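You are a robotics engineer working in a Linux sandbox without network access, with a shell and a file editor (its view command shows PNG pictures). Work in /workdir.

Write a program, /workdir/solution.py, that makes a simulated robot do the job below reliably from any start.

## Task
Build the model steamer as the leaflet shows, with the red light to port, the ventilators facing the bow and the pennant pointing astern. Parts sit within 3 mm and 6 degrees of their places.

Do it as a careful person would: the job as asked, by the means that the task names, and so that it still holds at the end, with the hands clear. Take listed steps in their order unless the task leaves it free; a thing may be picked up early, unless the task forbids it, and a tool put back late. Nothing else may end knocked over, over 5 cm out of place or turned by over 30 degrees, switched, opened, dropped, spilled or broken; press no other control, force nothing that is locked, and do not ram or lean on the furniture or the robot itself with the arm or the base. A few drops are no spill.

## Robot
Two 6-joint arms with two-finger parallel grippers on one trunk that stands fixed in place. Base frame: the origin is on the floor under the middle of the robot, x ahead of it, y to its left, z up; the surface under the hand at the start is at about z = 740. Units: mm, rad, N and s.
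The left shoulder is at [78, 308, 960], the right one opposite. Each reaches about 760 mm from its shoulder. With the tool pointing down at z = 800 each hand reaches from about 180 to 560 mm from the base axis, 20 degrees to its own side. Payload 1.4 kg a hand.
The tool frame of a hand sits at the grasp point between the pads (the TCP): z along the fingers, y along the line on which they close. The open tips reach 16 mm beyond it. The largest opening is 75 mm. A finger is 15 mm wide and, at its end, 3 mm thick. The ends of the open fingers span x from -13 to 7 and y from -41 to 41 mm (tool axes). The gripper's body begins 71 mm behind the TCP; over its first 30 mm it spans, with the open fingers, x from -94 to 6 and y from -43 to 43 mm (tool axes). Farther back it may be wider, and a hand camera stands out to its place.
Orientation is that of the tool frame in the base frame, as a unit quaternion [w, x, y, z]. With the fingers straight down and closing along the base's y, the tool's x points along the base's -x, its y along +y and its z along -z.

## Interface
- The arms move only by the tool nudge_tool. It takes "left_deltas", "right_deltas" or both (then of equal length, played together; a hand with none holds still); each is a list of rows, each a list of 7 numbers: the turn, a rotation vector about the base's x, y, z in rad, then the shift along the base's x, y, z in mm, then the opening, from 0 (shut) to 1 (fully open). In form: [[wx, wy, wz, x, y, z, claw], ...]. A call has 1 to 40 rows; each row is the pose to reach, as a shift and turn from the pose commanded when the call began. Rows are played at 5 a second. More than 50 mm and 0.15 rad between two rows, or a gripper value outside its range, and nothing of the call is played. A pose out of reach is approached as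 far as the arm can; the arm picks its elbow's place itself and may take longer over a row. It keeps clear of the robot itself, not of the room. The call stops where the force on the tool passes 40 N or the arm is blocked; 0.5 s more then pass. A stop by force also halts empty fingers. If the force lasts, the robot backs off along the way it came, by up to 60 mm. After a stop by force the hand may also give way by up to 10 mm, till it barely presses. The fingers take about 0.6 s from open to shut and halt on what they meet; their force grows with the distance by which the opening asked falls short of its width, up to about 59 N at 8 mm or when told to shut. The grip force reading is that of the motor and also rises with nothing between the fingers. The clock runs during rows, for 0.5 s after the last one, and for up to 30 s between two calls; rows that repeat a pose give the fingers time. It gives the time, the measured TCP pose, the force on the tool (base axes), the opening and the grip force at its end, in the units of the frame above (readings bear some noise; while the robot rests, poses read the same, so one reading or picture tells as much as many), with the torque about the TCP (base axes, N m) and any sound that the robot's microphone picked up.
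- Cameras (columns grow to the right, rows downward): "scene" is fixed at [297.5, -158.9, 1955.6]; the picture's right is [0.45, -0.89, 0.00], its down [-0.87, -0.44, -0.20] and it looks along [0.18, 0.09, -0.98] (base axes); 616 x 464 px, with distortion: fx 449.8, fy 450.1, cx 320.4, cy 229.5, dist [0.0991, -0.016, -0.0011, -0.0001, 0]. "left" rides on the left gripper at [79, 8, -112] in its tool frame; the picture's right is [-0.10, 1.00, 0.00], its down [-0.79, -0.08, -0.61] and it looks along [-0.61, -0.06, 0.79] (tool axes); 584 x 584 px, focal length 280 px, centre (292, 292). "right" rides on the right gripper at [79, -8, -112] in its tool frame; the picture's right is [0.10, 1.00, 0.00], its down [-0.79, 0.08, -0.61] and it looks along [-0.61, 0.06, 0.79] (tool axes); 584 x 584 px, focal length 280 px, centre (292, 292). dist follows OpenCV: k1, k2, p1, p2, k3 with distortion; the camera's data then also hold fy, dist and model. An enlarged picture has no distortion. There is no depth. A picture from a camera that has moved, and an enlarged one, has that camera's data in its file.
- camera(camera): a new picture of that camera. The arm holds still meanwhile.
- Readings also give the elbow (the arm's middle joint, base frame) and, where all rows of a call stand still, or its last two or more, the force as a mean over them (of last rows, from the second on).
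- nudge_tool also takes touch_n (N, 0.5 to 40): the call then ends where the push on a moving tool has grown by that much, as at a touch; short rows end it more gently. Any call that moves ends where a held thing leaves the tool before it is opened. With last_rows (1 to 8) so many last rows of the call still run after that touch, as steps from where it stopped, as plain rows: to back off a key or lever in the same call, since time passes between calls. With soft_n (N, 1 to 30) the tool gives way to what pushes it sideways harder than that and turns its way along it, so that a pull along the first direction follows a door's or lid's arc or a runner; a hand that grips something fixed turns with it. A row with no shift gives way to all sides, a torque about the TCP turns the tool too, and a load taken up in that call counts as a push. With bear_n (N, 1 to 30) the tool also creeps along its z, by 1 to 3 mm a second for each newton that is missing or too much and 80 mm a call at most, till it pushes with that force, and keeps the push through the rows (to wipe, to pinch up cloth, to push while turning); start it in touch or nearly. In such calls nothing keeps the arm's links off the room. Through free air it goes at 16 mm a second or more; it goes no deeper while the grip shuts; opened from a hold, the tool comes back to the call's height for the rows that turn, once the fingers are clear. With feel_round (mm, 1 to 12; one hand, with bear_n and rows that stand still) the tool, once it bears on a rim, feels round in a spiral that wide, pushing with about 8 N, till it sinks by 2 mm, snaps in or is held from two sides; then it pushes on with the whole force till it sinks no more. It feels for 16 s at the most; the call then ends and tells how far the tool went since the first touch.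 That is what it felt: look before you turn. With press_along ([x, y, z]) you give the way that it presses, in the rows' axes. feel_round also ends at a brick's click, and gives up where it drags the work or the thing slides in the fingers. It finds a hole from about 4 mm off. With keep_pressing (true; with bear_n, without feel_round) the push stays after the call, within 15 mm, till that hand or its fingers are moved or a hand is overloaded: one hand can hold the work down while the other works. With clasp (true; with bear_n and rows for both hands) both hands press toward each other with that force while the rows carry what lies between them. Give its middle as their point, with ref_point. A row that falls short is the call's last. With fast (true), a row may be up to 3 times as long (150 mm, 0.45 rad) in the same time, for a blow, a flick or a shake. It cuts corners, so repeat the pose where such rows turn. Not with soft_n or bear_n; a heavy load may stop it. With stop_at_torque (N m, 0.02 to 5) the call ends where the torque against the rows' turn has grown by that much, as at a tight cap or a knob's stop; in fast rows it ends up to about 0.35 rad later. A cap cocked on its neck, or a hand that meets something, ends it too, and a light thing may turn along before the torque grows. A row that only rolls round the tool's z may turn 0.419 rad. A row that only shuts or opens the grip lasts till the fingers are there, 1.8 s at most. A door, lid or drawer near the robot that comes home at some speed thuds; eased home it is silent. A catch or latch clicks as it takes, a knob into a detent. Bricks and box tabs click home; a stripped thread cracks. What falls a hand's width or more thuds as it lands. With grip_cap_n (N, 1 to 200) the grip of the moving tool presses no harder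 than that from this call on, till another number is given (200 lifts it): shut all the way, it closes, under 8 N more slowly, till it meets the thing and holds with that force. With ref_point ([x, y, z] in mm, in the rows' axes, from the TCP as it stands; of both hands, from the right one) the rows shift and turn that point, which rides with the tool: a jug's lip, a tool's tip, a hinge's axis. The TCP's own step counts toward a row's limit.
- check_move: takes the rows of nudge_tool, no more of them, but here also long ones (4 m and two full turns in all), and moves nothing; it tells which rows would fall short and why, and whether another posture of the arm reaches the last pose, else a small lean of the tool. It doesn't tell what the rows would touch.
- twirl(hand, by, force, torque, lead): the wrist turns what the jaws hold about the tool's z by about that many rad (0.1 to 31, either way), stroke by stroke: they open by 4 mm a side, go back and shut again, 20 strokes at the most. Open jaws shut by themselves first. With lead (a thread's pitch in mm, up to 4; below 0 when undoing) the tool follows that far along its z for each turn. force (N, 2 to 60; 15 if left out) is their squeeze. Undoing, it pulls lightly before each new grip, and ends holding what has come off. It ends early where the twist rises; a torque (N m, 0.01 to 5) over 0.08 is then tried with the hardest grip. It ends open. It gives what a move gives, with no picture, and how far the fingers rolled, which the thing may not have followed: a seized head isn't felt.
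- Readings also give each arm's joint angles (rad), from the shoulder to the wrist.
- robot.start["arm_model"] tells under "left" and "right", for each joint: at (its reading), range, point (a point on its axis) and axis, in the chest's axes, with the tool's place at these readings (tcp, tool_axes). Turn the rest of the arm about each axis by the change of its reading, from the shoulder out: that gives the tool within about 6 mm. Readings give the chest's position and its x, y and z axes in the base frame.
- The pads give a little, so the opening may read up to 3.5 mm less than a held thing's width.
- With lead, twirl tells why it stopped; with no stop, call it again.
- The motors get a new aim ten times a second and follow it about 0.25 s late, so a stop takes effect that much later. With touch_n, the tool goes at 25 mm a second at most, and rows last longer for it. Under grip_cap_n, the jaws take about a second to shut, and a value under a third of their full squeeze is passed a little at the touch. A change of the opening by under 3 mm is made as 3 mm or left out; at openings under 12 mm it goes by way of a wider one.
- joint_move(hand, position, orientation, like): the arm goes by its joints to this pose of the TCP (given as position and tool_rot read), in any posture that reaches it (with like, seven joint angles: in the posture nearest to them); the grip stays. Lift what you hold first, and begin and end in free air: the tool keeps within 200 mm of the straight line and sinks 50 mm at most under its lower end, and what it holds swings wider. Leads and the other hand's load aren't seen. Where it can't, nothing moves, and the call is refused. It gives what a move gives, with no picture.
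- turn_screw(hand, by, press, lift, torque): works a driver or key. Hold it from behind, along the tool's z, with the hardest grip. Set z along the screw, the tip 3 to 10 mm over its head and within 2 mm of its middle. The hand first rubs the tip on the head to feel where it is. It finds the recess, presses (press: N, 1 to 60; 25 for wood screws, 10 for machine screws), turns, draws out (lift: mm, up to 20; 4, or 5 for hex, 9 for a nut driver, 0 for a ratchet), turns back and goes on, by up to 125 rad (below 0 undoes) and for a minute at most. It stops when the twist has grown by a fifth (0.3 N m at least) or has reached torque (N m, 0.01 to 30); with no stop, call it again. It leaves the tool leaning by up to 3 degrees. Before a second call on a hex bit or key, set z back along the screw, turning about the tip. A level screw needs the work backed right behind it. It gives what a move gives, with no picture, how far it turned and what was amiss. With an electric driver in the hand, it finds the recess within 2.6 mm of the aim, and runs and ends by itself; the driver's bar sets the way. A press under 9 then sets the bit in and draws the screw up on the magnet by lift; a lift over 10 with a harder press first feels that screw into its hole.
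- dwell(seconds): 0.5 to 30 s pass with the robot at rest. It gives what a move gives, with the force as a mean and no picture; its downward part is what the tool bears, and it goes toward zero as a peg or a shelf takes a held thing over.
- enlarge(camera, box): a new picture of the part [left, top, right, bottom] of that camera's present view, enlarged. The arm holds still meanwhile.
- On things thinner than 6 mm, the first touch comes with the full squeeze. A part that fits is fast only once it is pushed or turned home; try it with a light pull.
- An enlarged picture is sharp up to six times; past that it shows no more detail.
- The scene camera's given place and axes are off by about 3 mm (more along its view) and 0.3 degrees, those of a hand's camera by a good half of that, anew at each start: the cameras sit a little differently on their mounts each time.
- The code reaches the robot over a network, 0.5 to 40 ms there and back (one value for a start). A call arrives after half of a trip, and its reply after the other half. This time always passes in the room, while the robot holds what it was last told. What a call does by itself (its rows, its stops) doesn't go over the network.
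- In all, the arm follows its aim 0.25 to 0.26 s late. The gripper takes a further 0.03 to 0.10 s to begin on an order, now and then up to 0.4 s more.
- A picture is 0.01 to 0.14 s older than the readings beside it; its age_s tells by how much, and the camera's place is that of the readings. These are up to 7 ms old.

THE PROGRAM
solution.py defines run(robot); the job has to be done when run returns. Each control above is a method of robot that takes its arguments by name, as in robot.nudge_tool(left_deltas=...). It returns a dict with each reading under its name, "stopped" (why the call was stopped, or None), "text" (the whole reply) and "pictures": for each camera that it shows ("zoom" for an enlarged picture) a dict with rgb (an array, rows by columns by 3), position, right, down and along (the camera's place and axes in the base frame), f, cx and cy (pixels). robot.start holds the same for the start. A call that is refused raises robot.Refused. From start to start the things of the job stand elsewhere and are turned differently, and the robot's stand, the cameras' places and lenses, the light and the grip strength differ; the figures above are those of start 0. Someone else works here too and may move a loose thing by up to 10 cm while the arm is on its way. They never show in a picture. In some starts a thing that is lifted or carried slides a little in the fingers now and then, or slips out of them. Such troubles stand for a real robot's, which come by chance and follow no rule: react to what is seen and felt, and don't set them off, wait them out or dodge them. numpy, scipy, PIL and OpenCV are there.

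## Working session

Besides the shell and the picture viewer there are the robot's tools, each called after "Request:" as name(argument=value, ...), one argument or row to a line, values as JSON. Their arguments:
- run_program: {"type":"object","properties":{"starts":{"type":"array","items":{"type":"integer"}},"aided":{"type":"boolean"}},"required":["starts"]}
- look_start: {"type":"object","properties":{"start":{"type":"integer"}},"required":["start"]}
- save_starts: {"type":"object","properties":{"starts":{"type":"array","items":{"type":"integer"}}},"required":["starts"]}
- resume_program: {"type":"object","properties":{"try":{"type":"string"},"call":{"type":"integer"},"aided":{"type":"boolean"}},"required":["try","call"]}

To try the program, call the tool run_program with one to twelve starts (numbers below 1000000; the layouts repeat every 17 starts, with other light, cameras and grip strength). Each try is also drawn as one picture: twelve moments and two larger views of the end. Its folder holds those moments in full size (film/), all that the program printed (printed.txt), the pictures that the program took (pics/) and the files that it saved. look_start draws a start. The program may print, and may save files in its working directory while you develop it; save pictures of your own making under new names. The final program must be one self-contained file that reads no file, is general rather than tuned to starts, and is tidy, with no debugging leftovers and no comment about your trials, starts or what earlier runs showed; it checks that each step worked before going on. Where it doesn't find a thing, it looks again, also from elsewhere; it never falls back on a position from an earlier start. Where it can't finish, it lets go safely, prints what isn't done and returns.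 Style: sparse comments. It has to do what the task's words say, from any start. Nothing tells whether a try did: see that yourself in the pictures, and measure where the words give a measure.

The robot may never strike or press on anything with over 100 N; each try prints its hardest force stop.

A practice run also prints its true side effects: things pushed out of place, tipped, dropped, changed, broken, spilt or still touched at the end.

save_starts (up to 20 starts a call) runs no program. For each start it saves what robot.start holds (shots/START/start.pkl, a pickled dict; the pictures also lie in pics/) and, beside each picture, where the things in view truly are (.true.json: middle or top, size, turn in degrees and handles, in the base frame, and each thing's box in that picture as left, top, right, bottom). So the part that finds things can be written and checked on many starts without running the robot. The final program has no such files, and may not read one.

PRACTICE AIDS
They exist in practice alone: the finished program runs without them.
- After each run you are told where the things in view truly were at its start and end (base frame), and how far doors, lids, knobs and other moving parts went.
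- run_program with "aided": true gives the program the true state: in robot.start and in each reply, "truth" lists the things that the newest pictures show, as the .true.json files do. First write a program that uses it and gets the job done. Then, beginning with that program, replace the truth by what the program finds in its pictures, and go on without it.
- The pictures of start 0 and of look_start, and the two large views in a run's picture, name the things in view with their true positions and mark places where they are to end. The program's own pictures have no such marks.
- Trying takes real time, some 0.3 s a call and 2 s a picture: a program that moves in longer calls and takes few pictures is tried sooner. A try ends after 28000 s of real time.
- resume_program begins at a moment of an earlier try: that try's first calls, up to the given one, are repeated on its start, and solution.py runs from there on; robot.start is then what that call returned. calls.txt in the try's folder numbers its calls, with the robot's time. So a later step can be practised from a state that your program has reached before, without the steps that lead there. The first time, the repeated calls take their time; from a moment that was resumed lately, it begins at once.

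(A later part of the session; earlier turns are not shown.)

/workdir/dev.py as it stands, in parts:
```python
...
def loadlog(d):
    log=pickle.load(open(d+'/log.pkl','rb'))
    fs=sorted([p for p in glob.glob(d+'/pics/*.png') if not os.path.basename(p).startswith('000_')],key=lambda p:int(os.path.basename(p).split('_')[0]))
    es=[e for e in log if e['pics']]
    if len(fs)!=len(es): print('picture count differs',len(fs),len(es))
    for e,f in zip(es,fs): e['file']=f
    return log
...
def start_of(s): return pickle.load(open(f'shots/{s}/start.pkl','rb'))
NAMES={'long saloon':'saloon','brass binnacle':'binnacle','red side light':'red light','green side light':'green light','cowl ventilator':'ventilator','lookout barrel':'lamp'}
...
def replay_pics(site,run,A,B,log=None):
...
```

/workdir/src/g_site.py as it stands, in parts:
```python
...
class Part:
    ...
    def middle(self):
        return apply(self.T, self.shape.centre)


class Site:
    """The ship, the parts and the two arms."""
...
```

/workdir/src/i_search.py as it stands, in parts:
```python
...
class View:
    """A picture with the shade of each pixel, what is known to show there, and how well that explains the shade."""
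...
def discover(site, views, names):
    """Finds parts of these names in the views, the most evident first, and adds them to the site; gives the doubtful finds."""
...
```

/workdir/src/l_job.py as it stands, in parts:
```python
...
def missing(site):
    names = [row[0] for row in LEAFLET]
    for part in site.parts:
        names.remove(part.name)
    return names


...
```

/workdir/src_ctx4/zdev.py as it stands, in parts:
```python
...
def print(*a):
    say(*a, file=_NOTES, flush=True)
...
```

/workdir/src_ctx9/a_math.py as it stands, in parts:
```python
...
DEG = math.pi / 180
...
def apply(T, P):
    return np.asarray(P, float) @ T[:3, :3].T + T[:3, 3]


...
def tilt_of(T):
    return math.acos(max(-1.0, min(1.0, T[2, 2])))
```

```bash
cd /workdir && cat src/c_kit.py src/f_hand.py src/zdev.py
```

```text
# ---------------------------------------------------------------- the kit
# Ship axes: x to the bow, y to port, z up from the mat. A part's origin is the middle of its foot.

MAT_TOP, MAT_THICK, MAIN_DECK = 750.0, 10.0, 84.6
MAT = (-378.9, 378.9, -264.0, 63.6)
TABLE = (-594.0, 594.0, -289.0, 494.0)
SHEER = [(-220, 0.01), (-218, 10.7), (-212, 20.7), (-200, 31.5), (-185, 39.6), (-160, 47.2), (-130, 50.1), (60, 50.1),
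         (100, 48.0), (130, 42.6), (160, 33.1), (185, 21.8), (205, 10.2), (220.2, 0.01)]
RACK_HOLES = {'foremast': (230, -240, 0), 'mainmast': (280, -240, 0), 'flagstaff': (330, -240, 0)}
BIG = ('boat deck', 'saloon', *RACK_HOLES)


def peg(x, y, z, r, h, bevel=1.2):
    return lathe([(r, z), (r, z + h - bevel), (r - bevel, z + h)], x, y, 20), 'wood'


def hole(r, z, x=0.0, y=0.0):
    return rod(r, z - 0.1, z + 0.1, x, y, 24), 'dark'


def slipway():
    """What stands fast: the hull on its stand, the mat and the rack."""
    z = MAIN_DECK
    return [(mirrored([(x, y, h) for x, y in SHEER for h in (z, z - 6.4)]), 'wood'),
            hole(2.95, z, -208), hole(4.9, z, -148), hole(4.9, z, 145),
            (block(27, 38, z, z + 6.6, -118), 'brown'), (block(27, 38, z, z + 6.6, 108), 'brown'),
            peg(-35, 0, z, 2.6, 39.5), peg(25, 0, z, 2.6, 39.5), peg(178, 0, z, 2.8, 10.3),
            peg(-178, 12, z, 2.3, 8.3), peg(-178, -12, z, 2.3, 8.3),
            (block(317, 87.6, 0, 11.3), 'dark'), (box(*MAT, -1, 0), 'mat'), (box(210, 350, -255, -225, 0, 20), 'yellow')]


def trim():
    """The bits that stand fast and have neither the table's colour nor the mat's."""
    rim = [(mirrored([(x, y + 1, MAIN_DECK - h) for x, y in SHEER for h in (6, 7)]), 'dark')]
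    return rim + slipway()[:-2] + slipway()[-1:]


def belly():
    rows = [(x * k, y * k * k, z) for x, y in SHEER for k, z in ((0.995, 76), (0.98, 52))]
    return [(mirrored(rows + [(-170, 10, 22), (185, 2, 22), (-120, 30, 24), (100, 30, 24)]), 'dark')]


def easel():
    return [(np.array([(x, y, z) for x in (105, 560) for y, z in ((140, -10), (295, 295), (340, -10))], float), 'white')]


def saloon():
    windows = [(block(9.7, 0.4, 12.2, 20.8, 20 * k, y), 'dark') for k in range(-3, 4) for y in (28, -28)]
    return [(block(150, 56, 0, 28), 'white'), hole(3.05, 28, 30), hole(3.05, 28, -30), *windows]


def boat_deck():
    pegs = ((-61, 38, 2.1, 7), (-33, 38, 2.1, 7), (22, 38, 3.1, 10), (72, 41, 2.6, 8), (63, 12, 2.6, 10))
    return [(block(170, 98, 0, 4.7), 'brown'), (box(-66, 36, -13, 13, 4.7, 19.7), 'white'), peg(14, 0, 19.7, 5, 16, 1.5),
            *[(block(11.7, 15.8, 19.6, 19.9, x), 'dark') for x in (-52, -34, -16)],
            *[peg(x, s * y, 4.7, r, h) for x, y, r, h in pegs for s in (1, -1)]]


def wheelhouse():
    return [(block(29.8, 43.8, 0, 28), 'teak'), (block(29.8, 43.8, 28, 30), 'white'), peg(0, 0, 30, 2.9, 8),
            *[(block(0.4, 10, 14.7, 24, x, y), 'dark') for x in (14.9, -14.9) for y in (-13, 0, 13)],
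            *[(block(18.2, 0.4, 14.7, 24, 0, y), 'dark') for y in (21.9, -21.9)]]


def cabin():
    ports = [(rod(2.8, y - 0.2, y + 0.2, 0, 11.6, 20)[:, [0, 2, 1]], 'dark') for y in (21.9, -21.9)]
    return [(block(27.9, 43.8, 0, 20.1), 'white'), (block(27.9, 43.8, 20.1, 22), 'grey'), *ports]


def hatch():
    return [(block(34, 45.9, 0, 15.7), 'grey'), *[(block(2.1, 45, 15.6, 16, x), 'dark') for x in (8, -8)]]


def funnel():
    bands = (0, 35.9, 41, 50.9, 56, 67.9)
    return [(rod(12.96, a, b), c) for a, b, c in zip(bands, bands[1:], ('dark', 'white', 'red', 'white', 'dark'))]


def binnacle():
    return [(lathe([(7.47, 0), (7.47, 13), (5.8, 18), (3.35, 20)]), 'brass')]


def capstan():
    return [(lathe([(9.05, 0), (9.05, 3.3), (6.15, 9.4)]), 'blue'), (rod(6.5, 3, 13.9), 'blue'), (rod(11, 13.9, 18.9), 'blue')]


def side_light(colour):
    return [(rod(6.5, 0, 3), 'brass'), (lathe([(6.5, 3), (6.5, 15), (3.05, 19)]), colour)]


def barrel():
    return [(rod(9, 0, 16), 'white'), (rod(4, -0.1, 16.1), 'dark')]


def ventilator():
    ahead = pose((0, 0, 35), ry(math.pi / 2))
    cowl, mouth = lathe([(3, -7.1), (6.85, -3), (9, 3.9), (9.05, 8)], n=16), rod(7.75, 7.8, 8.35, n=16)
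    return [(rod(6.25, 0, 32), 'yellow'), (apply(ahead, cowl), 'yellow'), (apply(ahead, mouth), 'red')]


def lifeboat():
    def ring(z, beam, length):
        lines = ((0, 10.1), (10, 9.45), (19, 7.8), (26, 5.4), (30.5, 3), (33, 0.3))
        return [(s * x * length / 33, y * beam, z) for x, y in lines for s in (1, -1)]
    ridge = [(s * x, 0.4, z) for x, z in ((10, 22.6), (30.5, 21)) for s in (1, -1)]
    return [(block(41.7, 12.8, 0, 9.9), 'teak'), (mirrored(ring(18.8, 1, 33) + ridge), 'orange'),
            (mirrored(ring(18.8, 1, 33) + ring(12.7, 0.92, 31.3) + ring(7.8, 0.57, 26.5)), 'white')]


def foremast():
    return [(lathe([(3.4, 0), (4.9, 1.5), (5.1, 105)]), 'yellow'), (rod(7.05, 105, 108), 'yellow'),
            (lathe([(3.6, 108), (3.6, 151.5), (2.1, 153)]), 'yellow')]


def mainmast():
    return [(lathe([(3.3, 0), (4.8, 1.5), (4.8, 99.7)]), 'teak'), (lathe([(4.8, 99.7), (2.9, 145)]), 'dark')]


def flagstaff():
    return [(lathe([(2.1, 0), (3.1, 1), (3.1, 80)]), 'white'),
            (mirrored([(3.1, 0.7, 58.4), (3.1, 0.7, 78), (36, 0.7, 68)]), 'red')]


class Kind:
    """A sort of part: its shape, the turns that leave it the same, its ways of lying and where to pinch it."""

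    def __init__(self, solids, order, step, pinch_at, pinch_turns=(0,), leans=(0,), pegs_apart=0.0, widest=68.0, either_end=False):
        self.shape, self.round, self.pegs_apart, self.widest = Shape(solids, step), order > 2, pegs_apart, widest
        self.same = np.array([pose(R=rz(2 * math.pi * k / order)) for k in range(order)])
        if either_end:
            self.same = np.vstack([self.same, self.same @ twist(np.r_[math.pi, 0, 0, 0, 0, 0], self.shape.centre)])
        self.pinch_at, self.pinch_turns, self.leans = np.array(pinch_at, float), pinch_turns, leans
        volumes = [ConvexHull(points).volume for points in self.shape.solids]
        self.mass_centre = np.average(self.shape.boxes.mean(1), 0, volumes)
        self.rests = self.find_rests()
        surface = np.vstack([self.shape.points, self.shape.edge, self.shape.skin])
        self.rim = thinned(surface, self.shape.radius / 3.5)

    def apart(self, T, others):
        """About how far the part's ends would move from one pose to each of the others."""
        centre = self.shape.centre
        shift = norm(others[:, :3, :3] @ centre + others[:, :3, 3] - apply(T, centre), axis=1)
        turn = norm(others[:, :3, 2] - T[:3, 2], axis=1)
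        if not self.round:
            turn += norm(others[:, None, :3, 0] - self.same[:, :3, 0] @ T[:3, :3].T, axis=2).min(1)
        return shift + turn * self.shape.radius

    def tipping(self, rest):
        """How far the part can be tilted from a way of lying and still rock back."""
        points = (self.shape.points - self.mass_centre) @ rest[:3, :3].T
        foot = points[points[:, 2] < points[:, 2].min() + 0.1]
        return min(math.atan2((foot @ rz(k * math.pi / 8)[0]).max(), -foot[0, 2]) for k in range(16))

    def find_rests(self):
        """The poses in which it lies still on a level top, upright first."""
        points, rests, downs = self.shape.points - self.mass_centre, [np.eye(4)], [-UP]
        facets = ConvexHull(points).equations
        for *down, depth in facets[np.argsort(-facets[:, 3])]:
            R = Rotation.align_vectors([-UP], [down])[0].as_matrix()
            rocked = [rz(k * math.pi / 4) @ (0.16, 0, -1) @ R for k in range(8)]
            steady = min((points @ unit(d)).max() for d in rocked) > -depth - 0.03
            if steady and (self.same[:, :3, :3] @ down @ np.transpose(downs)).max() < 0.9:
                downs.append(down)
                rests.append(pose((*-(R @ self.mass_centre)[:2], -(self.shape.points @ R[2]).min()), R))
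        return rests


def make_kinds():
    def axis(*heights):
        return [(0, 0, z) for z in heights]

    def leans(most, step):
        return range(-most, most + 1, step)
    square, around = (0, 90), range(0, 360, 15)
    return {
        'saloon': Kind(saloon(), 2, 1.5, [(x, 0, z) for x in (-30, 0, 30) for z in (14, 18)], (0,), leans(30, 6), 60),
        'boat deck': Kind(boat_deck(), 1, 1.2, [(14, 0, 28), (14, 0, 31), (-50, 0, 14), (-15, 0, 14), (22, 0, 14)], around, leans(15, 15), 60, 28),
        'funnel': Kind(funnel(), 24, 0.8, axis(25, 36, 48, 58)),
        'wheelhouse': Kind(wheelhouse(), 2, 0.7, axis(15, 20, 24), square, leans(18, 6), 24),
        'lifeboat': Kind(lifeboat(), 2, 0.7, axis(13, 15, 17), (0,), leans(40, 8), 28),
        'ventilator': Kind(ventilator(), 1, 0.5, axis(14, 20, 34), around),
        'binnacle': Kind(binnacle(), 24, 0.4, axis(7, 9.5, 12)),
        'green light': Kind(side_light('green'), 24, 0.4, axis(7, 9.5, 12), (0,), leans(8, 8)),
        'red light': Kind(side_light('red'), 48, 0.4, axis(7, 9.5, 12), (0,), leans(8, 8)),
        'capstan': Kind(capstan(), 24, 0.5, axis(12, 16)),
        'stern cabin': Kind(cabin(), 2, 0.7, axis(11, 14, 17), square, leans(18, 6), 24),
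        'hatch cover': Kind(hatch(), 2, 0.7, axis(8, 10, 12), square, leans(24, 6), 40),
        'flagstaff': Kind(flagstaff(), 1, 0.5, axis(36, 46, 72), around, widest=7),
        'mainmast': Kind(mainmast(), 24, 0.7, axis(42, 55, 70, 90)),
        'foremast': Kind(foremast(), 24, 0.7, axis(42, 55, 70, 90)),
        'lamp': Kind(barrel(), 24, 0.4, axis(6, 8, 10, 12), either_end=True),
    }


# The leaflet's order: the part, what carries it, its place there, its turn, and how far it slides home.
LEAFLET = [
    ('saloon', None, (-5, 0, MAIN_DECK), 0, 39.5),
    ('boat deck', None, (-5, 0, MAIN_DECK + 28), 0, 11.5),
    ('wheelhouse', 'boat deck', (63, 0, 4.7), 0, 10),
    ('funnel', 'boat deck', (14, 0, 19.7), 0, 16),
    ('lifeboat', 'boat deck', (-47, 38, 4.7), 0, 7),
    ('lifeboat', 'boat deck', (-47, -38, 4.7), 0, 7),
    ('ventilator', 'boat deck', (22, 38, 4.7), 0, 10),
    ('ventilator', 'boat deck', (22, -38, 4.7), 0, 10),
    ('red light', 'boat deck', (72, 41, 4.7), 0, 8),
    ('green light', 'boat deck', (72, -41, 4.7), 0, 8),
    ('binnacle', 'wheelhouse', (0, 0, 30), 0, 8),
    ('capstan', None, (178, 0, MAIN_DECK), 0, 10.3),
    ('hatch cover', None, (-118, 0, MAIN_DECK), 0, 6.6),
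    ('hatch cover', None, (108, 0, MAIN_DECK), 0, 6.6),
    ('stern cabin', None, (-178, 0, MAIN_DECK), 0, 8.3),
    ('foremast', None, (145, 0, MAIN_DECK - 22), 0, 22),
    ('mainmast', None, (-148, 0, MAIN_DECK - 22), 0, 22),
    ('flagstaff', None, (-208, 0, MAIN_DECK - 22), 180, 22),
    ('lamp', 'foremast', (0, 0, 108), 0, 45),
]
STAGES = [(0,), (1,), (2, 3), (4, 5), (6, 7), (8, 9, 10), (11, 12, 13, 14), (15, 16, 17), (18,)]


# ---------------------------------------------------------------- the hand, free space and grasps


class Hand:
    """The gripper's shape in tool axes."""

    def __init__(self):
        rings = [[(x, y, z) for x in (front, back) for y in (0, thick)] for z, front, back, thick in
                 ((16, 6.2, -5.3, 2.8), (1.6, 7.2, -18, 4.7), (-13.4, 8.2, -27.3, 6.7), (-40, 11, -44, 14.4))]
        blade = [np.array(a + b) for a, b in zip(rings, rings[1:])]
        root = [(x, y, z) for x, z, thick in ((11, -57, 19.5), (-60, -57, 19.5), (-60, -31, 13)) for y in (0, thick)]
        solids = [*blade[:2], np.array(rings[2] + root), box(-92, -58, 0, 24, -60, -41)]
        self.fingers, self.blades = ([Shape([(s * (1, side, 1), 'dark') for s in some], step) for side in (1, -1)]
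                                     for some, step in ((solids, 1.2), (blade, 0.5)))
        for shape in self.blades:
            shape.length[(np.abs(shape.along[:, 2]) < 0.05) & (shape.edge[:, 2] < 15)] = 0
        palm = [(box(-94, 6, -43, 43, -101, -57), 'dark'), (rod(31, -200, -101, -44, 0, 12), 'dark')]
        self.palm = Shape(palm, 2.5)
        self.body = Shape([*palm, (box(70, 102, -24, 24, -138, -106), 'dark'), (box(-14, 72, -12, 12, -132, -116), 'dark')], 2.5)
        finger = np.vstack([self.fingers[0].points, self.fingers[0].edge, self.fingers[0].skin])
        low = finger[:, 2] > -8
        self.tip = thinned(finger[low], 3.0)
        self.finger = np.vstack([self.tip, thinned(finger[~low], 8.0)])
        self.rest = thinned(np.vstack([self.body.points, self.body.edge, self.body.skin]), 14.0)

    def points(self, width):
        finger = self.finger + (0, width / 2, 0)
        return np.vstack([finger, finger * (1, -1, 1), self.rest])

    def corners(self, width):
        finger = self.fingers[0].points + (0, width / 2, 0)
        return np.vstack([finger, finger * (1, -1, 1), self.body.points])

    def from_trunk(self, Ts):
        """How far the hand, at each pose, stays ahead of the space that the robot keeps free around itself."""
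        return (Ts[:, 0, :3] @ self.body.points.T).min(1) + Ts[:, 0, 3] - 150 + np.maximum(np.abs(Ts[:, 1, 3]) - 420, 0)

    def bodies(self, T, width, margin=0.0):
        fingers = [(f, T @ pose((0, s * width / 2, 0)), margin) for f, s in zip(self.fingers, (1, -1))]
        return [*fingers, (self.palm, T, margin)]

    @staticmethod
    def pad_depth(x, z):
        """How far inside the outline of a finger a point lies."""
        return np.minimum(np.minimum(7.2 - x - 0.07 * z, 16 - z),
                          np.minimum(0.75 * (x + 5.3) - 0.66 * (z - 16), 0.85 * (x + 18) - 0.53 * (z - 1.6)))


class Room:
    """The heights of all that stands on the table, also swollen by several margins."""

    CELL, CORNER, SIZE = 1.5, np.array([60.0, -800.0]), (720, 1066)
    SWELL = (0, 1, 2, 3, 5, 8, 13)

    def __init__(self, bodies, seated=None):
        """Whatever a seated (shape, pose) slides over is left out."""
        heights = np.full(self.SIZE, MAT_TOP - MAT_THICK, np.float32)
        for shape, T in bodies:
            for points, planes in zip(shape.solids, shape.planes):
                self.add(heights, apply(T, points), planes @ inv(T))
        if seated:
            shape, T = seated
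            covered = np.zeros(self.SIZE, np.float32)
            self.add(covered, apply(T, shape.solids[0]), shape.planes[0] @ inv(T))
            heights[covered > 0] = np.minimum(heights[covered > 0], T[2, 3])
        self.heights, self.levels = heights, []
        for more in np.diff((0, *self.SWELL)):
            y, x = np.mgrid[-more:more + 1, -more:more + 1]
            heights = cv2.dilate(heights, (np.hypot(x, y) < more + 0.5).astype(np.uint8))
            self.levels.append(heights.ravel())

    def add(self, heights, points, planes):
        low = np.clip((points[:, :2].min(0) - self.CORNER) / self.CELL - 1, 0, self.SIZE).astype(int)
        high = np.clip((points[:, :2].max(0) - self.CORNER) / self.CELL + 2, 0, self.SIZE).astype(int)
        x, y = (self.CORNER[k] + self.CELL * np.arange(low[k], high[k]) for k in (0, 1))
        top, bottom = np.full((len(x), len(y)), points[:, 2].max()), -np.inf
        for a, b, c, d in planes:
            z = (0.4 * math.hypot(a, b) - d - a * x[:, None] - b * y) / (c if abs(c) > 1e-4 else 1e-4)
            top, bottom = (np.minimum(top, z), bottom) if c > -1e-4 else (top, np.maximum(bottom, z))
        patch = heights[low[0]:high[0], low[1]:high[1]]
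        patch[:] = np.maximum(patch, np.where(top >= bottom, top, 0))

    def cells(self, P):
        i = np.clip((P[..., 0] - self.CORNER[0]) / self.CELL + 0.5, 0, self.SIZE[0] - 1).astype(np.int32)
        j = np.clip((P[..., 1] - self.CORNER[1]) / self.CELL + 0.5, 0, self.SIZE[1] - 1).astype(np.int32)
        return i * self.SIZE[1] + j

    def hit(self, eye, ray, above):
        """Where a ray first comes within a height of what stands below it."""
        P = eye + np.outer(np.arange(40, 1500, 1.5), unit(ray))
        below = P[:, 2] < self.heights.ravel()[self.cells(P)] + above
        return P[below.argmax() if below.any() else -1]

    def above(self, P):
        """For each set of points, their least height above whatever stands near them."""
        return (P[..., 2] - self.levels[-1][self.cells(P)]).min(-1)

    def clearance(self, Ts, points, steep=1.0):
        """The free margin around points carried at each pose, up to 19.5 mm; room beneath counts steep times."""
        out = np.empty(len(Ts))
        points = points.astype(np.float32)
        for first in range(0, len(Ts), 200):
            T = Ts[first:first + 200].astype(np.float32)
            P = points @ T[:, :3, :3].transpose(0, 2, 1) + T[:, None, :3, 3]
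            cells = self.cells(P)
            out[first:first + 200] = np.max([np.minimum(max(n * self.CELL, 0.5), steep * (P[..., 2] - level[cells]).min(1))
                                             for n, level in zip(self.SWELL, self.levels)], 0)
        return out


class Grasps:
    """Ways to pinch a part: the tool's poses in the part's axes, the widths, and a cost for flimsiness."""

    def __init__(self, found):
        self.T, self.width, self.cost = (np.array(column) for column in zip(*found))

    def only(self, chosen):
        return Grasps(zip(self.T[chosen], self.width[chosen], self.cost[chosen]))


def judge_pinch(P, mass_centre, hand, most_skew):
    """The middle, the width and the cost of pinching points P, given in tool axes; None if that is unsound."""
    depth = hand.pad_depth(P[:, 0], P[:, 2])
    inner, near = P[depth > 0.3], P[depth > -2.2]
    if len(inner) < 10:
        return None
    low, high = inner[:, 1].min(), inner[:, 1].max()
    middle, width = (low + high) / 2, high - low
    beyond = max(low - near[:, 1].min(), near[:, 1].max() - high)
    if beyond > 1.8 or width < 4:
        return None
    one, other = inner[inner[:, 1] < low + 0.5][:, ::2], inner[inner[:, 1] > high - 0.5][:, ::2]
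    skew = norm(np.maximum(np.maximum(one.min(0) - other.max(0), other.min(0) - one.max(0)), 0)) / width
    behind = P[P[:, 2] < -36][::3] - (0, middle, 0)
    if skew > most_skew or len(behind) and hand.body.distance(behind, 6.0).min() < 6:
        return None
    patch = norm(one.std(0)) + norm(other.std(0))
    contact = (one.mean(0) + other.mean(0)) / 2
    overhang, margin = norm(contact - mass_centre[::2]), hand.pad_depth(*contact)
    return middle, width, (6 * skew + (3 + overhang / 8) / (1 + patch) + 4 * max(0, 1 - margin / 4.5) + beyond
                           + max(0, width - 60) / 6)


def pinches(kind, hand, turns, anchors, up):
    """For each turn of the hand (with its cost and the skew that it may have): the soundest pinch, and sound ones that keep the hand far off."""
    pad_spots = np.array([(0.5, 0, 12), (-4, 0, 10), (0, 0, 8), (-9, 0, 4), (-1.5, 0, 3), (-4, 0, -2), (2.8, 0, 12), (3, 0, 6)])
    surface = thinned(np.vstack([kind.shape.edge, kind.shape.skin]), max(0.8, kind.shape.radius / 45))
    found = []
    for R, extra, most_skew in turns:
        turned, sound = surface @ R, []
        for anchor in anchors @ R:
            close = turned[(norm((turned - anchor)[:, ::2], axis=1) < 45) | (turned[:, 2] < anchor[2] - 30)]
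            for origin in anchor - pad_spots:
                grasp = judge_pinch(close - origin, kind.mass_centre @ R - origin, hand, most_skew)
                if grasp and grasp[1] < kind.widest:
                    sound.append((pose(R @ (origin + (0, grasp[0], 0)), R), grasp[1], grasp[2] + extra))
        likings = [(0, 0, 0), 0.15 * up, 0.8 * up, 3 * up, -0.3 * R[:, 2], -0.5 * up * np.sign(R[:, 2] @ up)] if sound else []
        found += [sound[i] for i in {np.argmin([cost - T[:3, 3] @ liking for T, _, cost in sound]) for liking in likings}]
    return found


def find_grasps(kind, hand):
    """Pinches across the part's sides."""
    pitches = [*range(-168, -100, 12), *range(-96, 97, 6), *range(108, 181, 12)]
    turns = [(rz(turn * DEG) @ rx(lean * DEG) @ ry(math.pi - pitch * DEG), abs(lean) / 4 + (lean / 14) ** 2, 0.3 if lean else 0.1)
             for turn, lean, pitch in itertools.product(kind.pinch_turns, kind.leans, pitches) if not lean or -40 < pitch < 80]
    return pinches(kind, hand, turns, kind.pinch_at, UP)


def rough_grasps(kind, hand, T):
    """Level pinches from all sides of a part that has fallen over; it may turn as the fingers shut."""
    turns = [(T[:3, :3].T @ tool((0, 0, 0), yaw * DEG, pitch * DEG)[:3, :3], 4.0, 0.75)
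             for yaw in range(0, 360, 10) for pitch in range(-24, 55, 12)]
    return pinches(kind, hand, turns, np.array([kind.mass_centre, kind.shape.centre + 1.2 * T[2, :3]]), T[2, :3])
import pickle, time, traceback
np.set_printoptions(suppress=True, precision=2, linewidth=200)
LOG = []; SITE = []; RNG = np.random.default_rng(); CAP = 1500
_NOTES = open('notes.txt', 'w')
def note(*a):
    print(*a, file=_NOTES, flush=True)
def watch(site): SITE.append(site)
def snapshot():
    if not SITE: return None
    s = SITE[0]
    return dict(ship=s.ship, scene=s.scene, surveyed=s.surveyed, parts=[(p.name, p.T.copy(), p.step) for p in s.parts],
                arms=[dict(error=a.error.copy(), cov=a.cov.copy(), q=a.q.copy(), lost=a.lost, width=a.width, mount=a.mount, grip=a.grip, grip_doubt=a.grip_doubt,
                           held=s.parts.index(a.held) if a.held in s.parts else None) for a in s.arms])
class Logged:
    def __init__(s, robot):
        s._r = robot; s.start = robot.start; s.truth = {}; s.t = 0; s.n = 0; s.npic = 0; s.Refused = robot.Refused; s.all = []
        s.see(robot.start)
    def see(s, r):
        if 'truth' in r:
            s.truth = r['truth']
            if s.n < 60: s.all += [t for t in r['truth'] if not any(o['name'] == t['name'] and math.dist(o['centre'], t['centre']) < 8 for o in s.all)]
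        s.t = r.get('t', s.t)
    def __getattr__(s, name):
        def call(**kw):
            snap = snapshot() if name in ('camera', 'enlarge') else None
            r = getattr(s._r, name)(**kw)
            s.see(r); s.n += 1
            if r.get('pictures'): s.npic += 1
            LOG.append(dict(call=name, kw=kw, n=s.n, snap=snap, pics=list(r.get('pictures') or {}), r={k: v for k, v in r.items() if k not in ('pictures', 'text')}))
            if r.get('stopped'): note('   STOP', s.n, name, r['stopped'])
            if s.n > CAP: raise KeyboardInterrupt('too many calls')
            return r
        return call
def mark(tag, **kw):
    LOG.append(dict(call='mark', tag=tag, pics=[], at=SITE[0].robot.n, **kw))
NAMES={'long saloon':'saloon','brass binnacle':'binnacle','red side light':'red light','green side light':'green light','cowl ventilator':'ventilator','lookout barrel':'lamp'}
def true_ship(site):
    fm=[t for t in site.robot.all if t['name']=='foremast']
    return pose((fm[0]['centre'][0]+240,fm[0]['centre'][1]+230,750),rz(-math.pi/2)) if fm else None
def truth(site, part, tag, arm=None, pool=None):
    ts=[t for t in (pool or site.robot.truth or []) if NAMES.get(t['name'],t['name'])==part.name]
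    S=true_ship(site)
    if not ts or S is None: return
    T=inv(site.ship)@(arm.pose()@arm.grip if arm else part.T);mid=apply(T,part.shape.centre)
    t=min(ts,key=lambda t:norm(apply(inv(S),t['centre'])-mid));c=apply(inv(S),t['centre'])
    dy=0 if part.kind.round or t['tilt']>20 else wrap((t['yaw']*DEG+math.pi/2+math.pi*(part.name=='flagstaff')-yaw_of(T))*len(part.kind.same))/len(part.kind.same)/DEG
    mark('truth',name=part.name,what=tag,d=c-mid,dy=dy,tilt=t['tilt'])
    if norm(c-mid)>(4 if tag=='survey' else 2.5) or abs(dy)>(8 if tag=='survey' else 3) or abs(t['tilt']-tilt_of(T)/DEG)>(8 if tag=='survey' else 3):
        note(f'   truth-belief {tag} {part.name}',(c-mid).round(1),f"dyaw {dy:.0f} tilt {t['tilt']}/{tilt_of(T)/DEG:.0f} at",c.round())
def survey_truth(site):
    if site.robot.n<70:
        for p in site.parts: truth(site,p,'survey',pool=site.robot.all)
def describe(site,m):
    G=m.grasp;a=m.arm;T0=m.start.T@G;T1=m.goal.T@G
    return f"{m.part.name} {a.hand[0]} w{m.width:.0f} t{180-tilt_of(T0)/DEG:.0f}>{180-tilt_of(T1)/DEG:.0f} ln{math.asin(T1[2,1])/DEG:.0f} e{a.solve(T0)[2]/DEG:.0f}/{a.solve(T1)[2]/DEG:.0f} fr{m.start.free:.0f}/{m.goal.free:.0f} c{m.cost:.0f}"+('' if m.goal.station.step is not None else f' ->{apply(inv(site.ship),m.goal.T[:3,3]).round()}t{tilt_of(m.goal.T)/DEG:.0f}')
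_run = run
def run(robot):
    robot = Logged(robot); t0 = time.process_time()
    try:
        (globals().get('main') or _run)(robot)
    except BaseException:
        print(traceback.format_exc()[-700:]); note(traceback.format_exc())
    print('calls', robot.n, 'pics', robot.npic, 't', robot.t, 'cpu', round(time.process_time() - t0), 'MB', __import__('resource').getrusage(0).ru_maxrss // 1024)
    pickle.dump(LOG, open('log.pkl', 'wb'))
```

```bash
cd /workdir && cat t73.py && cat dev.py && cat dry2.py && ls runs | tail -20
```

```text
"detector on logged surveys: t73 RUN:A:B ..."
from dev import *
site=Site(NS(start=start_of(4)));TR=pickle.load(open('truth.pkl','rb'))
for a in sys.argv[1:]:
    run,A,B=a.split(':');log=loadlog('runs/'+run);A,B=int(A),int(B)
    pics=replay_pics(site,run,A,B,log);t=time.time();site.surveys=1 if A<5 else 2
    site.parts=[p for p in site.parts if p.step is not None];views=[View(site,p) for p in pics];t1=time.time()
    doubt=discover(site,views,missing(site));print('==',a,len(views),'missing',missing(site),f'{t1-t:.0f}+{time.time()-t1:.0f}s',[(f.name,apply(f.T,site.kinds[f.name].shape.centre).round(),round(f.colour,2),round(f.support,2),round(f.shown,2)) for f in doubt[:3]])
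    tr={}
    for e in log:
        if e['call']!='mark' and A<=e['n']<=B:
            for x in e['r'].get('truth') or []: tr[x['name'],tuple(np.round(np.array(x['centre'])/10))]=x
    fm=[t for t in TR[int(run.split('start')[1])%17] if t['name']=='foremast'][0]['centre'];fix=site.ship@inv(pose((fm[0]+240,fm[1]+230,750),rz(-math.pi/2)))
    tr=[dict(x,centre=apply(fix,x['centre'])) for x in tr.values()]
    for p in site.parts:
        if p.step is not None: continue
        f=p.find;c=[x for x in tr if NAMES.get(x['name'],x['name'])==p.name];msg=f'{p.middle().round()} tilt {tilt_of(p.T)/DEG:.0f}'
        if c:
            x=min(c,key=lambda x:norm(x['centre']-p.middle()));d=p.middle()-x['centre'];n=len(p.kind.same);dy=0 if p.kind.round or x['tilt']>20 else wrap((yaw_of(p.T)-x['yaw']*DEG+math.pi*(p.name=='flagstaff'))*n)/n/DEG
            msg+=f'/{x["tilt"]} {d} yaw {dy:.0f}'+(' <<<<' if norm(d)>5 or abs(dy)>8 or abs(tilt_of(p.T)/DEG-x['tilt'])>8 else '')
        if '<<' in msg or f.colour<.25 or f.support<.55 or p.T[2,3]>800 or p.name=='flagstaff' and A>5: print(f'  {p.name:12s} col {f.colour:.2f} sup {f.support:.2f} sh {f.shown:.2f}',msg)
import sys,json,pickle,glob,os,time
import numpy as np
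from types import SimpleNamespace as NS
np.set_printoptions(suppress=True,precision=2,linewidth=190)
for f in sorted(glob.glob('src/[a-y]_*.py')): exec(compile(open(f).read(),f,'exec'))
from mont import mont
note=print
def mark(*a,**k): pass
def watch(s): pass
def truth(*a,**k): pass
def survey_truth(s): pass
def loaddata(f):
    d=json.load(open(f.replace('.png','.json')));d['rgb']=cv2.imread(f)[...,::-1];return d
def loadpic(f):
    p=Picture(loaddata(f));p.file=f;return p
def draw(pic,bodies,blockers=(),flip=True,scale=1,label=None):
    im=(255*(np.clip(pic.rgb[...,::-1],0,255)/255.)**.75).astype('u1').copy()
    if scale!=1: im=cv2.resize(im,None,fx=scale,fy=scale,interpolation=cv2.INTER_CUBIC)
    bs=[(b[0],b[1],0.0) for b in bodies]
    for k,(s,T,_) in enumerate(bs):
        _,P,uv,n,d=outline(pic,s,T,[*bs[:k],*bs[k+1:],*blockers],spacing=4/scale,most=2500)
        for u in uv: cv2.circle(im,tuple(np.round(((u+.5)*scale-.5)*16).astype(int)),12,(255,0,255),-1,cv2.LINE_AA,4)
    if flip: im=im[::-1,::-1].copy()
    if label: cv2.putText(im,label,(5,22),0,.7,(0,255,255),2)
    return im
def loadlog(d):
    log=pickle.load(open(d+'/log.pkl','rb'))
    fs=sorted([p for p in glob.glob(d+'/pics/*.png') if not os.path.basename(p).startswith('000_')],key=lambda p:int(os.path.basename(p).split('_')[0]))
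    es=[e for e in log if e['pics']]
    if len(fs)!=len(es): print('picture count differs',len(fs),len(es))
    for e,f in zip(es,fs): e['file']=f
    return log
def survey_dir(s): return f'runs/{"010" if s<9 else "011"}_start{s}'
def start_of(s): return pickle.load(open(f'shots/{s}/start.pkl','rb'))
NAMES={'long saloon':'saloon','brass binnacle':'binnacle','red side light':'red light','green side light':'green light','cowl ventilator':'ventilator','lookout barrel':'lamp'}
def true_part(site,t):
    name=NAMES.get(t['name'],t['name'])
    if name not in site.kinds: return None
    k=site.kinds[name];R=rz(t['yaw']*DEG)
    p=Part(name,k,pose(np.array(t['centre'])-R@k.shape.centre,R));p.tilt=t['tilt'];p.centre=np.array(t['centre']);return p
def load_views(site,s):
    V=pickle.load(open(f'views/{s}.pkl','rb'));site.ship=V['ship'];fix=V['ship']@inv(V['true'])
    truth=[p for p in (true_part(site,t) for t in pickle.load(open('truth.pkl','rb'))[s]) if p]
    for p in truth: p.T=fix@p.T;p.centre=apply(fix,p.centre)
    for v in V['views']:
        v['pics']=[loadpic(f) for f in v['files']]
        for p in v['pics']: p.T=v['T']
        v['hands']=[]
        if v['hand']:
            for p in v['pics']: p.hand=site.hand.bodies(inv(p.T)@v['tool'],v['width'],1.2)
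    return V['views'],truth

import hashlib
_fg=find_grasps
def find_grasps(kind,hand):
    key=hashlib.md5((open('src/f_hand.py').read().split('class Grasps')[1]+repr((kind.shape.points.sum(),kind.pinch_at.tolist(),list(kind.pinch_turns),list(kind.leans),kind.widest,hand.body.points.sum()))).encode()).hexdigest()
    f=f'/tmp/g_{key}.pkl'
    if os.path.exists(f): return pickle.load(open(f,'rb'))
    g=_fg(kind,hand);pickle.dump(g,open(f,'wb'));return g

def restore(site,snap):
    site.ship,site.scene,site.surveyed=snap['ship'],snap['scene'],snap['surveyed'];site.parts=[];site.mislaid=[]
    for n,T,step in snap['parts']:
        p=Part(n,site.kinds[n],T.copy());p.step=step;site.parts.append(p)
    for a,d in zip(site.arms,snap['arms']):
        for k,v in d.items(): setattr(a,k,v.copy() if hasattr(v,'copy') else v)
        a.held=None if d['held'] is None else site.parts[d['held']]
def moment(site,log,n):
    """state and pictures of the look that holds call n"""
    es=[e for e in log if e['call']!='mark'];i=next(k for k,e in enumerate(es) if e['n']==n)
    while not es[i]['pics']: i-=1
    while es[i]['call']=='enlarge' and es[i-1]['pics']: i-=1
    restore(site,es[i]['snap']);arm=site.arms[es[i]['kw']['camera']=='right'];fs=[es[i]['file']];i+=1
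    while i<len(es) and es[i]['call']=='enlarge': fs.append(es[i]['file']);i+=1
    return arm,[arm.mount_picture(loadpic(f)) for f in fs]
def bench(site,c,key='snap'):
    restore(site,c[key]);arm=site.arms[c['hand']=='right'];return arm,[arm.mount_picture(loadpic(f)) for f in c['files']]
def cases(pat='*'): return [c for f in sorted(glob.glob(f'bench/{pat}.pkl')) for c in pickle.load(open(f,'rb'))]
def versus(c,part,T):
    "truth less belief: centre, yaw, tilt"
    mid=apply(T,part.shape.centre);ts=[t for t in c['truth'] if t['name']==part.name]
    if not ts: return None
    t=min(ts,key=lambda t:norm(t['centre']-mid));n=len(part.kind.same)
    dy=0 if part.kind.round or t['tilt']>20 else wrap((t['yaw']+math.pi*(part.name=='flagstaff')-yaw_of(T))*n)/n/DEG
    return np.r_[t['centre']-mid,dy,t['tilt']-tilt_of(T)/DEG]

def replay_pics(site,run,A,B,log=None):
    "the oriented pictures of calls A..B, as survey and look_around had them; leaves the site as at the last one"
    log=log or loadlog('runs/'+run);es=[e for e in log if e['call']!='mark'];out=[];f=f'/tmp/rp_{run}_{A}_{B}.pkl'
    cache=pickle.load(open(f,'rb')) if os.path.exists(f) else {}
    heads=[e for e in es if A<=e['n']<=B and e['call']=='camera']
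    for e in heads:
        if e['kw']['camera']=='scene':
            zs=[x for x in es if e['n']<x['n']<=e['n']+3];nxt=next(x for x in es if x['n']>e['n']+3 and x['pics'])
            for z in zs:
                p=loadpic(z['file']);p.T=nxt['snap']['scene']@p.T;p.n=z['n'];out.append(p)
            continue
        arm,pics=moment(site,log,e['n'])
        if len(pics)>3:
            find_fingers(site,arm,[pics[0],pics[3]]) if e['n'] not in cache else 0;pics=pics[:3]
        if e['n'] not in cache:
            for p in pics: arm.mount_picture(p)
            orient(site,arm,pics);cache[e['n']]=(arm.error.copy(),arm.oriented)
        arm.error=cache[e['n']][0].copy()
        for k,p in enumerate(pics): arm.mount_picture(p);p.n=e['n']+k;out.append(p)
    pickle.dump(cache,open(f,'wb'));return out
"kinematic dry run of the job with the vision stubbed out"
import sys
exec(open('t34.py').read().split("if __name__")[0].replace("from dev import *",open('dev.py').read()).replace("def describe(m)","def describe(site,m)"))
import traceback
RNG=np.random.default_rng(0)
class Fake:
    class Refused(Exception): pass
    def __init__(s):
        s.start=start_of(0);s.a={h:Arm(s,h,None) for h in('left','right')};s.t=0;s.n=0;s.w=10
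    def rd(s):
        r=dict(s.start);r['t']=s.t;s.n+=1;r['stopped']=None
        for h,a in s.a.items():
            j=a.q;sd=-a.side;T=a.foot@chain(j)[0]
            r[h+'_joint angles']=[sd*j[0],j[1],0,j[2],j[3],sd*j[4]+np.pi/2,sd*j[5]]
            r[h+'_position']=list(T[:3,3]);q=Rotation.from_matrix(T[:3,:3]).as_quat();r[h+'_tool_rot']=[q[3],*q[:3]];r[h+'_grip_width']=a.width
        return r
    def nudge_tool(s,**kw):
        for h,A in s.a.items():
            if h+'_deltas' in kw:
                a=np.array([[0]*7]+kw[h+'_deltas']);assert len(a)<=41 and np.isfinite(a).all()
                assert np.linalg.norm(np.diff(a[:,3:6],axis=0),axis=1).max()<=50
                assert np.linalg.norm(np.diff(a[:,:3],axis=0),axis=1).max()<=.15
                T=chain(A.aim)[0];T[:3,3]+=a[-1,3:6];T[:3,:3]=Rotation.from_rotvec(a[-1,:3]).as_matrix()@T[:3,:3];A.aim=unchain(T);A.q=A.aim+RNG.normal(0,.1*DEG,6);A.width=a[-1,6]*75 or s.w
                s.t+=.3+.2*len(a)
        return s.rd()
    def joint_move(s,hand,position,orientation,like):
        w,x,y,z=orientation;A=s.a[hand];A.q=A.aim=unchain(inv(A.foot)@pose(position,Rotation.from_quat([x,y,z,w]).as_matrix()));return s.rd()
    def dwell(s,**kw): return s.rd()
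    def camera(s,camera): return dict(stopped=None,pictures={camera:s.start['pictures'][camera]})
    def enlarge(s,camera,box): return dict(stopped=None,pictures={'zoom':s.start['pictures'][camera]})
robot=Fake();site=Site(robot);setup(int(sys.argv[1]))
def orient(*a): return True
def refit(*a): pass
def find_held(*a): return True
def aim_at(site,arm,station,goal,close=True): return goal
def seated(site,arm,part,step): part.step=step;return True
_pick=pick
def pick(site,move,step): robot.w=move.width;return _pick(site,move,step)
for step in range(int(sys.argv[2])): do_step(site,step)
print(robot.n,robot.t)
016_start14
016_start16
016_start2
016_start4
016_start5
016_start7
016_start8
016_start9
017_start0
017_start12
017_start16
017_start2
017_start5
017_start9
018_start17
018_start18
018_start21
018_start25
018_start27
018_start33
```

```bash
cd /workdir && cat src/d_see.py
```

```text
# ---------------------------------------------------------------- fitting shapes to pictures


def camera_pose(data):
    u, _, v = np.linalg.svd(np.array([data['right'], data['down'], data['along']], float).T)
    return pose(data['position'], u @ v)


class Picture:
    """One picture; T is where its camera is believed to be."""

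    def __init__(self, data):
        self.T = camera_pose(data)
        self.f, self.c = float(data['f']), np.array([data['cx'], data['cy']], float) - 0.5
        rgb = np.ascontiguousarray(data['rgb'][..., :3])
        if np.any(data.get('dist', 0)):
            K = np.array([[self.f, 0, self.c[0]], [0, data.get('fy', self.f), self.c[1]], [0, 0, 1]])
            plain = K.copy()
            plain[1, 1] = self.f
            rgb = cv2.undistort(rgb, K, np.array(data['dist'], float), None, plain)
        self.rgb = cv2.GaussianBlur(rgb.astype(np.uint8), (0, 0), 0.7)
        self.size = np.array(rgb.shape[1::-1])
        self.blurs, self.hand = {1: self.rgb}, []

    def blurred(self, stride):
        if stride not in self.blurs:
            self.blurs[stride] = cv2.GaussianBlur(self.rgb, (0, 0), 0.7 * stride)
        return self.blurs[stride]

    def fingers(self):
        """The hands in a hand camera's picture, as bodies."""
        return [(shape, self.T @ T, margin) for shape, T, margin in self.hand]

    def project(self, P):
        Q = (np.asarray(P, float) - self.T[:3, 3]) @ self.T[:3, :3]
        depth = np.maximum(Q[..., 2:], 1e-3)
        return Q[..., :2] / depth * self.f + self.c, depth[..., 0]

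    def inside(self, uv, border=3):
        return ((uv >= border) & (uv <= self.size - 1 - border)).all(-1)

    def rays(self, uv):
        uv = np.asarray(uv, float)
        return np.concatenate([(uv - self.c) / self.f, np.ones(uv.shape[:-1] + (1,))], -1) @ self.T[:3, :3].T

    def on_level(self, uv, z):
        d = self.rays(uv)
        return self.T[:3, 3] + d * (z - self.T[2, 3]) / np.minimum(d[..., 2:], -1e-6)

    def sample(self, uv, image=None):
        uv = np.asarray(uv, np.float32)
        flat = uv.reshape(len(uv), -1, 2)
        image = self.rgb if image is None else image
        out = cv2.remap(image, flat[..., 0], flat[..., 1], cv2.INTER_LINEAR, borderMode=cv2.BORDER_REPLICATE)
        return out.reshape(uv.shape[:-1] + image.shape[2:]).astype(np.float32)


def unhidden(eye, P, bodies):
    """Bodies are (shape, pose, margin)."""
    seen = np.ones(len(P), bool)
    for shape, T, margin in bodies:
        i = np.flatnonzero(seen)
        if len(i):
            back = inv(T)
            seen[i] = ~shape.hides(apply(back, eye), apply(back, P[i]), margin)
    return seen


def outline(pic, shape, T, blockers=(), spacing=3.0, most=500):
    """The shape's edge samples that show in a picture: index, point, pixel, normal in the picture, depth."""
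    eye = pic.T[:3, 3]
    sight = apply(inv(T), eye) - shape.edge
    reach = norm(sight, axis=1)
    a, b = (sight * shape.n1).sum(1) / reach, (sight * shape.n2).sum(1) / reach
    i = np.flatnonzero(((a > 0) != (b > 0)) | (shape.crease & (np.minimum(a, b) > 0.1)))
    P = apply(T, shape.edge[i])
    uv, depth = pic.project(P)
    run = pic.project(P + 0.1 * shape.along[i] @ T[:3, :3].T)[0] - uv
    scale = norm(run, axis=1) + 1e-9
    keep = pic.inside(uv) & (depth > 30)
    wanted = scale * 10 * shape.length[i] / spacing
    wanted *= min(1.0, most / max(np.minimum(wanted, 1)[keep].sum(), 1))
    keep = np.flatnonzero(keep & (i / len(shape.edge) < wanted))
    keep = keep[unhidden(eye, P[keep], [(shape, T, 0.0), *pic.fingers(), *blockers])]
    normal = run[keep][:, ::-1] * (1, -1) / scale[keep, None]
    return i[keep], P[keep], uv[keep], normal, depth[keep]


def find_edges(pic, uv, normal, reach, stride):
    """How far along each normal the likeliest edge lies, and how clear it is (0 to 1)."""
    r = int(math.ceil(reach)) + 2
    steps = np.arange(-r, r + 1.0)
    normal, side = normal * stride, normal[:, ::-1] * (stride, -stride)
    grid = (uv[:, None, None] + steps[:, None, None] * normal[:, None, None]
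            + np.array([-1.5, 0, 1.5])[:, None] * side[:, None, None])
    line = pic.sample(grid, pic.blurred(stride)).mean(2)
    level = (line[:, 2:] + line[:, :-2]).mean(2) / 2
    slope = norm(line[:, 2:] - line[:, :-2], axis=2) / np.sqrt(level + 30)
    left, mid, right = slope[:, :-2], slope[:, 1:-1], slope[:, 2:]
    clear = np.clip((mid - 0.35) / 1.3, 0, 1) * ((mid >= left) & (mid > right))
    k = (clear * mid ** 0.3 * np.exp(-0.5 * (steps[2:-2] / (0.6 * reach)) ** 2)).argmax(1)
    n = np.arange(len(uv))
    left, mid, right = left[n, k], mid[n, k], right[n, k]
    between = np.clip(0.5 * (left - right) / np.minimum(left - 2 * mid + right, -1e-6), -1, 1)
    return (steps[2:-2][k] + between) * stride, clear[n, k]


def edge_gradient(pic, uv, normal, depth):
    """Pixels along the normal for each mm that a point moves."""
    g = np.c_[normal * pic.f, -(normal * (uv - pic.c)).sum(1)] / depth[:, None]
    return g @ pic.T[:3, :3].T


ONE_PART = dict(most=250, finest=0.6, trust=600.0)


class Fit:
    def __init__(self, move, info, support, count):
        self.move, self.info, self.support, self.count = move, info, support, count


def align(pics, bodies, pivot, prior, blockers=(), reach=3.0, start=None, most=400, finest=0.0, trust=3000.0):
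    """The common motion about a pivot that lays the bodies' (shape, pose) edges on those of the pictures.

    Edges are sought within reach (mm) at first, then ever closer. Together they weigh no more than trust (1/mm^2).
    """
    x = np.zeros(6) if start is None else np.array(start, float)
    info, support, count = np.zeros((6, 6)), 0.0, 0
    scales = [pic.f / norm(pivot - pic.T[:3, 3]) for pic in pics]
    finest = max(finest, 2 / max(scales), 0.3)
    reach = max(reach, finest)
    for reach in [*np.geomspace(reach, finest, 1 + math.ceil(math.log(reach / finest, 1.6))), finest]:
        move = twist(x, pivot)
        moved = [(shape, move @ T, 0.0) for shape, T in bodies]
        rows = []
        for pic, scale in zip(pics, scales):
            stride = 2 ** max(0, math.ceil(math.log2(reach * scale / 9)))
            pixels = max(2.0, reach * scale / stride)
            for k, (shape, T, _) in enumerate(moved):
                _, P, uv, normal, depth = outline(pic, shape, T, [*moved[:k], *moved[k + 1:], *blockers], most=most)
                if len(P):
                    off, clear = find_edges(pic, uv, normal, pixels, stride)
                    g = edge_gradient(pic, uv, normal, depth)
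                    noise = np.hypot((0.15 + 0.12 * pixels) * stride, 0.06 * pic.f / depth)
                    rows.append(np.c_[np.cross(P - pivot - x[3:], g), g, off, clear, noise])
        if not rows:
            return Fit(move, info, 0.0, 0)
        rows = np.vstack(rows)
        J, off, clear, noise = rows[:, :6], rows[:, 6], rows[:, 7], rows[:, 8]
        step = np.zeros(6)
        for width in (4.0, 3.0, 2.0, 1.5, 1.5):
            w = 0.25 * clear / noise ** 2 / (1 + ((off - J @ step) / (width * noise)) ** 2) ** 2
            w *= min(1.0, trust / (w @ (J[:, 3:] ** 2).sum(1) + 1e-9))
            info = J.T @ (J * w[:, None])
            step = np.linalg.solve(info + prior, J.T @ (w * off) - prior @ x)
        x = np.r_[rotvec(rotmat(step[:3]) @ rotmat(x[:3])), x[3:] + step[3:]]
        support = float((clear * np.exp(-0.5 * ((off - J @ step) / (1.5 * noise)) ** 2)).mean())
        count = len(off)
    return Fit(twist(x, pivot), info, support, count)


def spread(turn, shift, R=np.eye(3)):
    """The weight of a belief with these deviations (degrees, mm) along the axes R."""
    W = np.zeros((6, 6))
    W[:3, :3] = R @ np.diag(1 / (np.broadcast_to(turn, 3) * DEG) ** 2) @ R.T
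    W[3:, 3:] = R @ np.diag(1 / np.broadcast_to(shift, 3).astype(float) ** 2) @ R.T
    return W


def edge_maps(pic, slack):
    """For eight directions of the normal: how much of such an edge lies within slack pixels."""
    gx, gy = (cv2.Sobel(pic.rgb, cv2.CV_32F, *d, scale=0.25) for d in ((1, 0), (0, 1)))
    xx, yy, xy = (gx * gx).sum(2), (gy * gy).sum(2), (gx * gy).sum(2)
    clear = np.clip((np.sqrt((xx + yy) / (pic.rgb.mean(2, np.float32) + 30)) - 0.5) / 1.8, 0, 1)
    angle = np.arctan2(2 * xy, xx - yy)
    disc = cv2.getStructuringElement(cv2.MORPH_ELLIPSE, (slack | 1, slack | 1))
    maps = []
    for k in range(8):
        m = clear * np.clip((np.cos(angle - k * math.pi / 4) - 0.55) / 0.35, 0, 1)
        m = cv2.GaussianBlur(cv2.dilate(m, disc), (0, 0), 0.4 * slack)
        maps.append(m - 0.6 * cv2.blur(m, (10 * slack + 1,) * 2))
    return np.array(maps)


def direction_bins(normal):
    return np.round(np.arctan2(normal[:, 1], normal[:, 0]) / (math.pi / 8)).astype(int) % 8


def best_turns(pic, bodies, pivot, blockers, span, keep=4):
    """Turns of the bodies about a pivot, within span degrees, that match the picture best."""
    found = [outline(pic, s, T, [*[(*b, 0.0) for b in bodies if b[1] is not T], *blockers], 6.0, 200) for s, T in bodies]
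    P, bins = np.vstack([f[1] for f in found]), direction_bins(np.vstack([f[3] for f in found]))
    if len(P) < 20:
        return [np.zeros(3)]
    steps = np.linspace(-span, span, 15) * DEG
    turns = np.array(list(itertools.product(steps, repeat=3)))
    maps = edge_maps(pic, 5)
    scores = []
    for some in np.array_split(turns, 15):
        uv = pic.project((P - pivot) @ Rotation.from_rotvec(some).as_matrix().transpose(0, 2, 1) + pivot)[0]
        u, v = np.clip(uv + 0.5, 0, pic.size - 1).astype(int).transpose(2, 0, 1)
        scores.append((maps[bins, v, u] * pic.inside(uv)).sum(1))
    best = []
    for i in np.argsort(-np.concatenate(scores))[:300]:
        if len(best) < keep and all(norm(turns[i] - t) > 2.5 * DEG for t in best):
            best.append(turns[i])
    return best
```

```bash
cd /workdir && export OMP_NUM_THREADS=1 OPENBLAS_NUM_THREADS=1 && cat > t77.py <<'E'
"all candidate finds for a name: t77 RUN:A:B NAME"
from dev import *
site=Site(NS(start=start_of(4)));TR=pickle.load(open('truth.pkl','rb'))
run,A,B=sys.argv[1].split(':');name=sys.argv[2];log=loadlog('runs/'+run);A,B=int(A),int(B)
pics=replay_pics(site,run,A,B,log);site.surveys=1 if A<5 else 2
site.parts=[p for p in site.parts if p.step is not None];views=[View(site,p) for p in pics]
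_c=candidates
def candidates(site,views,n,ground,tried):
    k=len(tried);fs=_c(site,views,n,ground,tried)
    if n==name:
        print('tried',np.round(tried[k:]).tolist())
        for f in sorted(fs,key=lambda f:-f.score)[:10]:
            if hasattr(f,'colour'): print('  ',apply(f.T,site.kinds[n].shape.centre).round(),f'tilt {tilt_of(f.T)/DEG:.0f} col {f.colour:.2f} sup {f.support:.2f} sh {f.shown:.2f} sc {f.score:.0f}',f.sure)
    return fs
discover(site,views,missing(site));print(missing(site),[(p.middle().round(),round(tilt_of(p.T)/DEG)) for p in site.parts if p.name==name])
print([(t['centre'],t['tilt']) for t in TR[int(run.split('start')[1])%17] if NAMES.get(t['name'],t['name'])==name])
E
(python3 t77.py 018_start18:1:44 "hatch cover" > o1.txt 2>&1; python3 t77.py 017_start9:1:44 binnacle >> o1.txt 2>&1) & python3 t77.py 018_start27:1:44 lamp > o2.txt 2>&1; wait; cat o1.txt o2.txt
```

```text
[] [(array([ 323., -100.,  758.]), 0), (array([467., -88., 758.]), 179)]
[([468.0, -82.0, 758.0], 0), ([324.0, -94.0, 758.0], 0)]
['binnacle'] []
[([688.0, 303.0, 747.0], 90)]
['lamp'] []
[]
```

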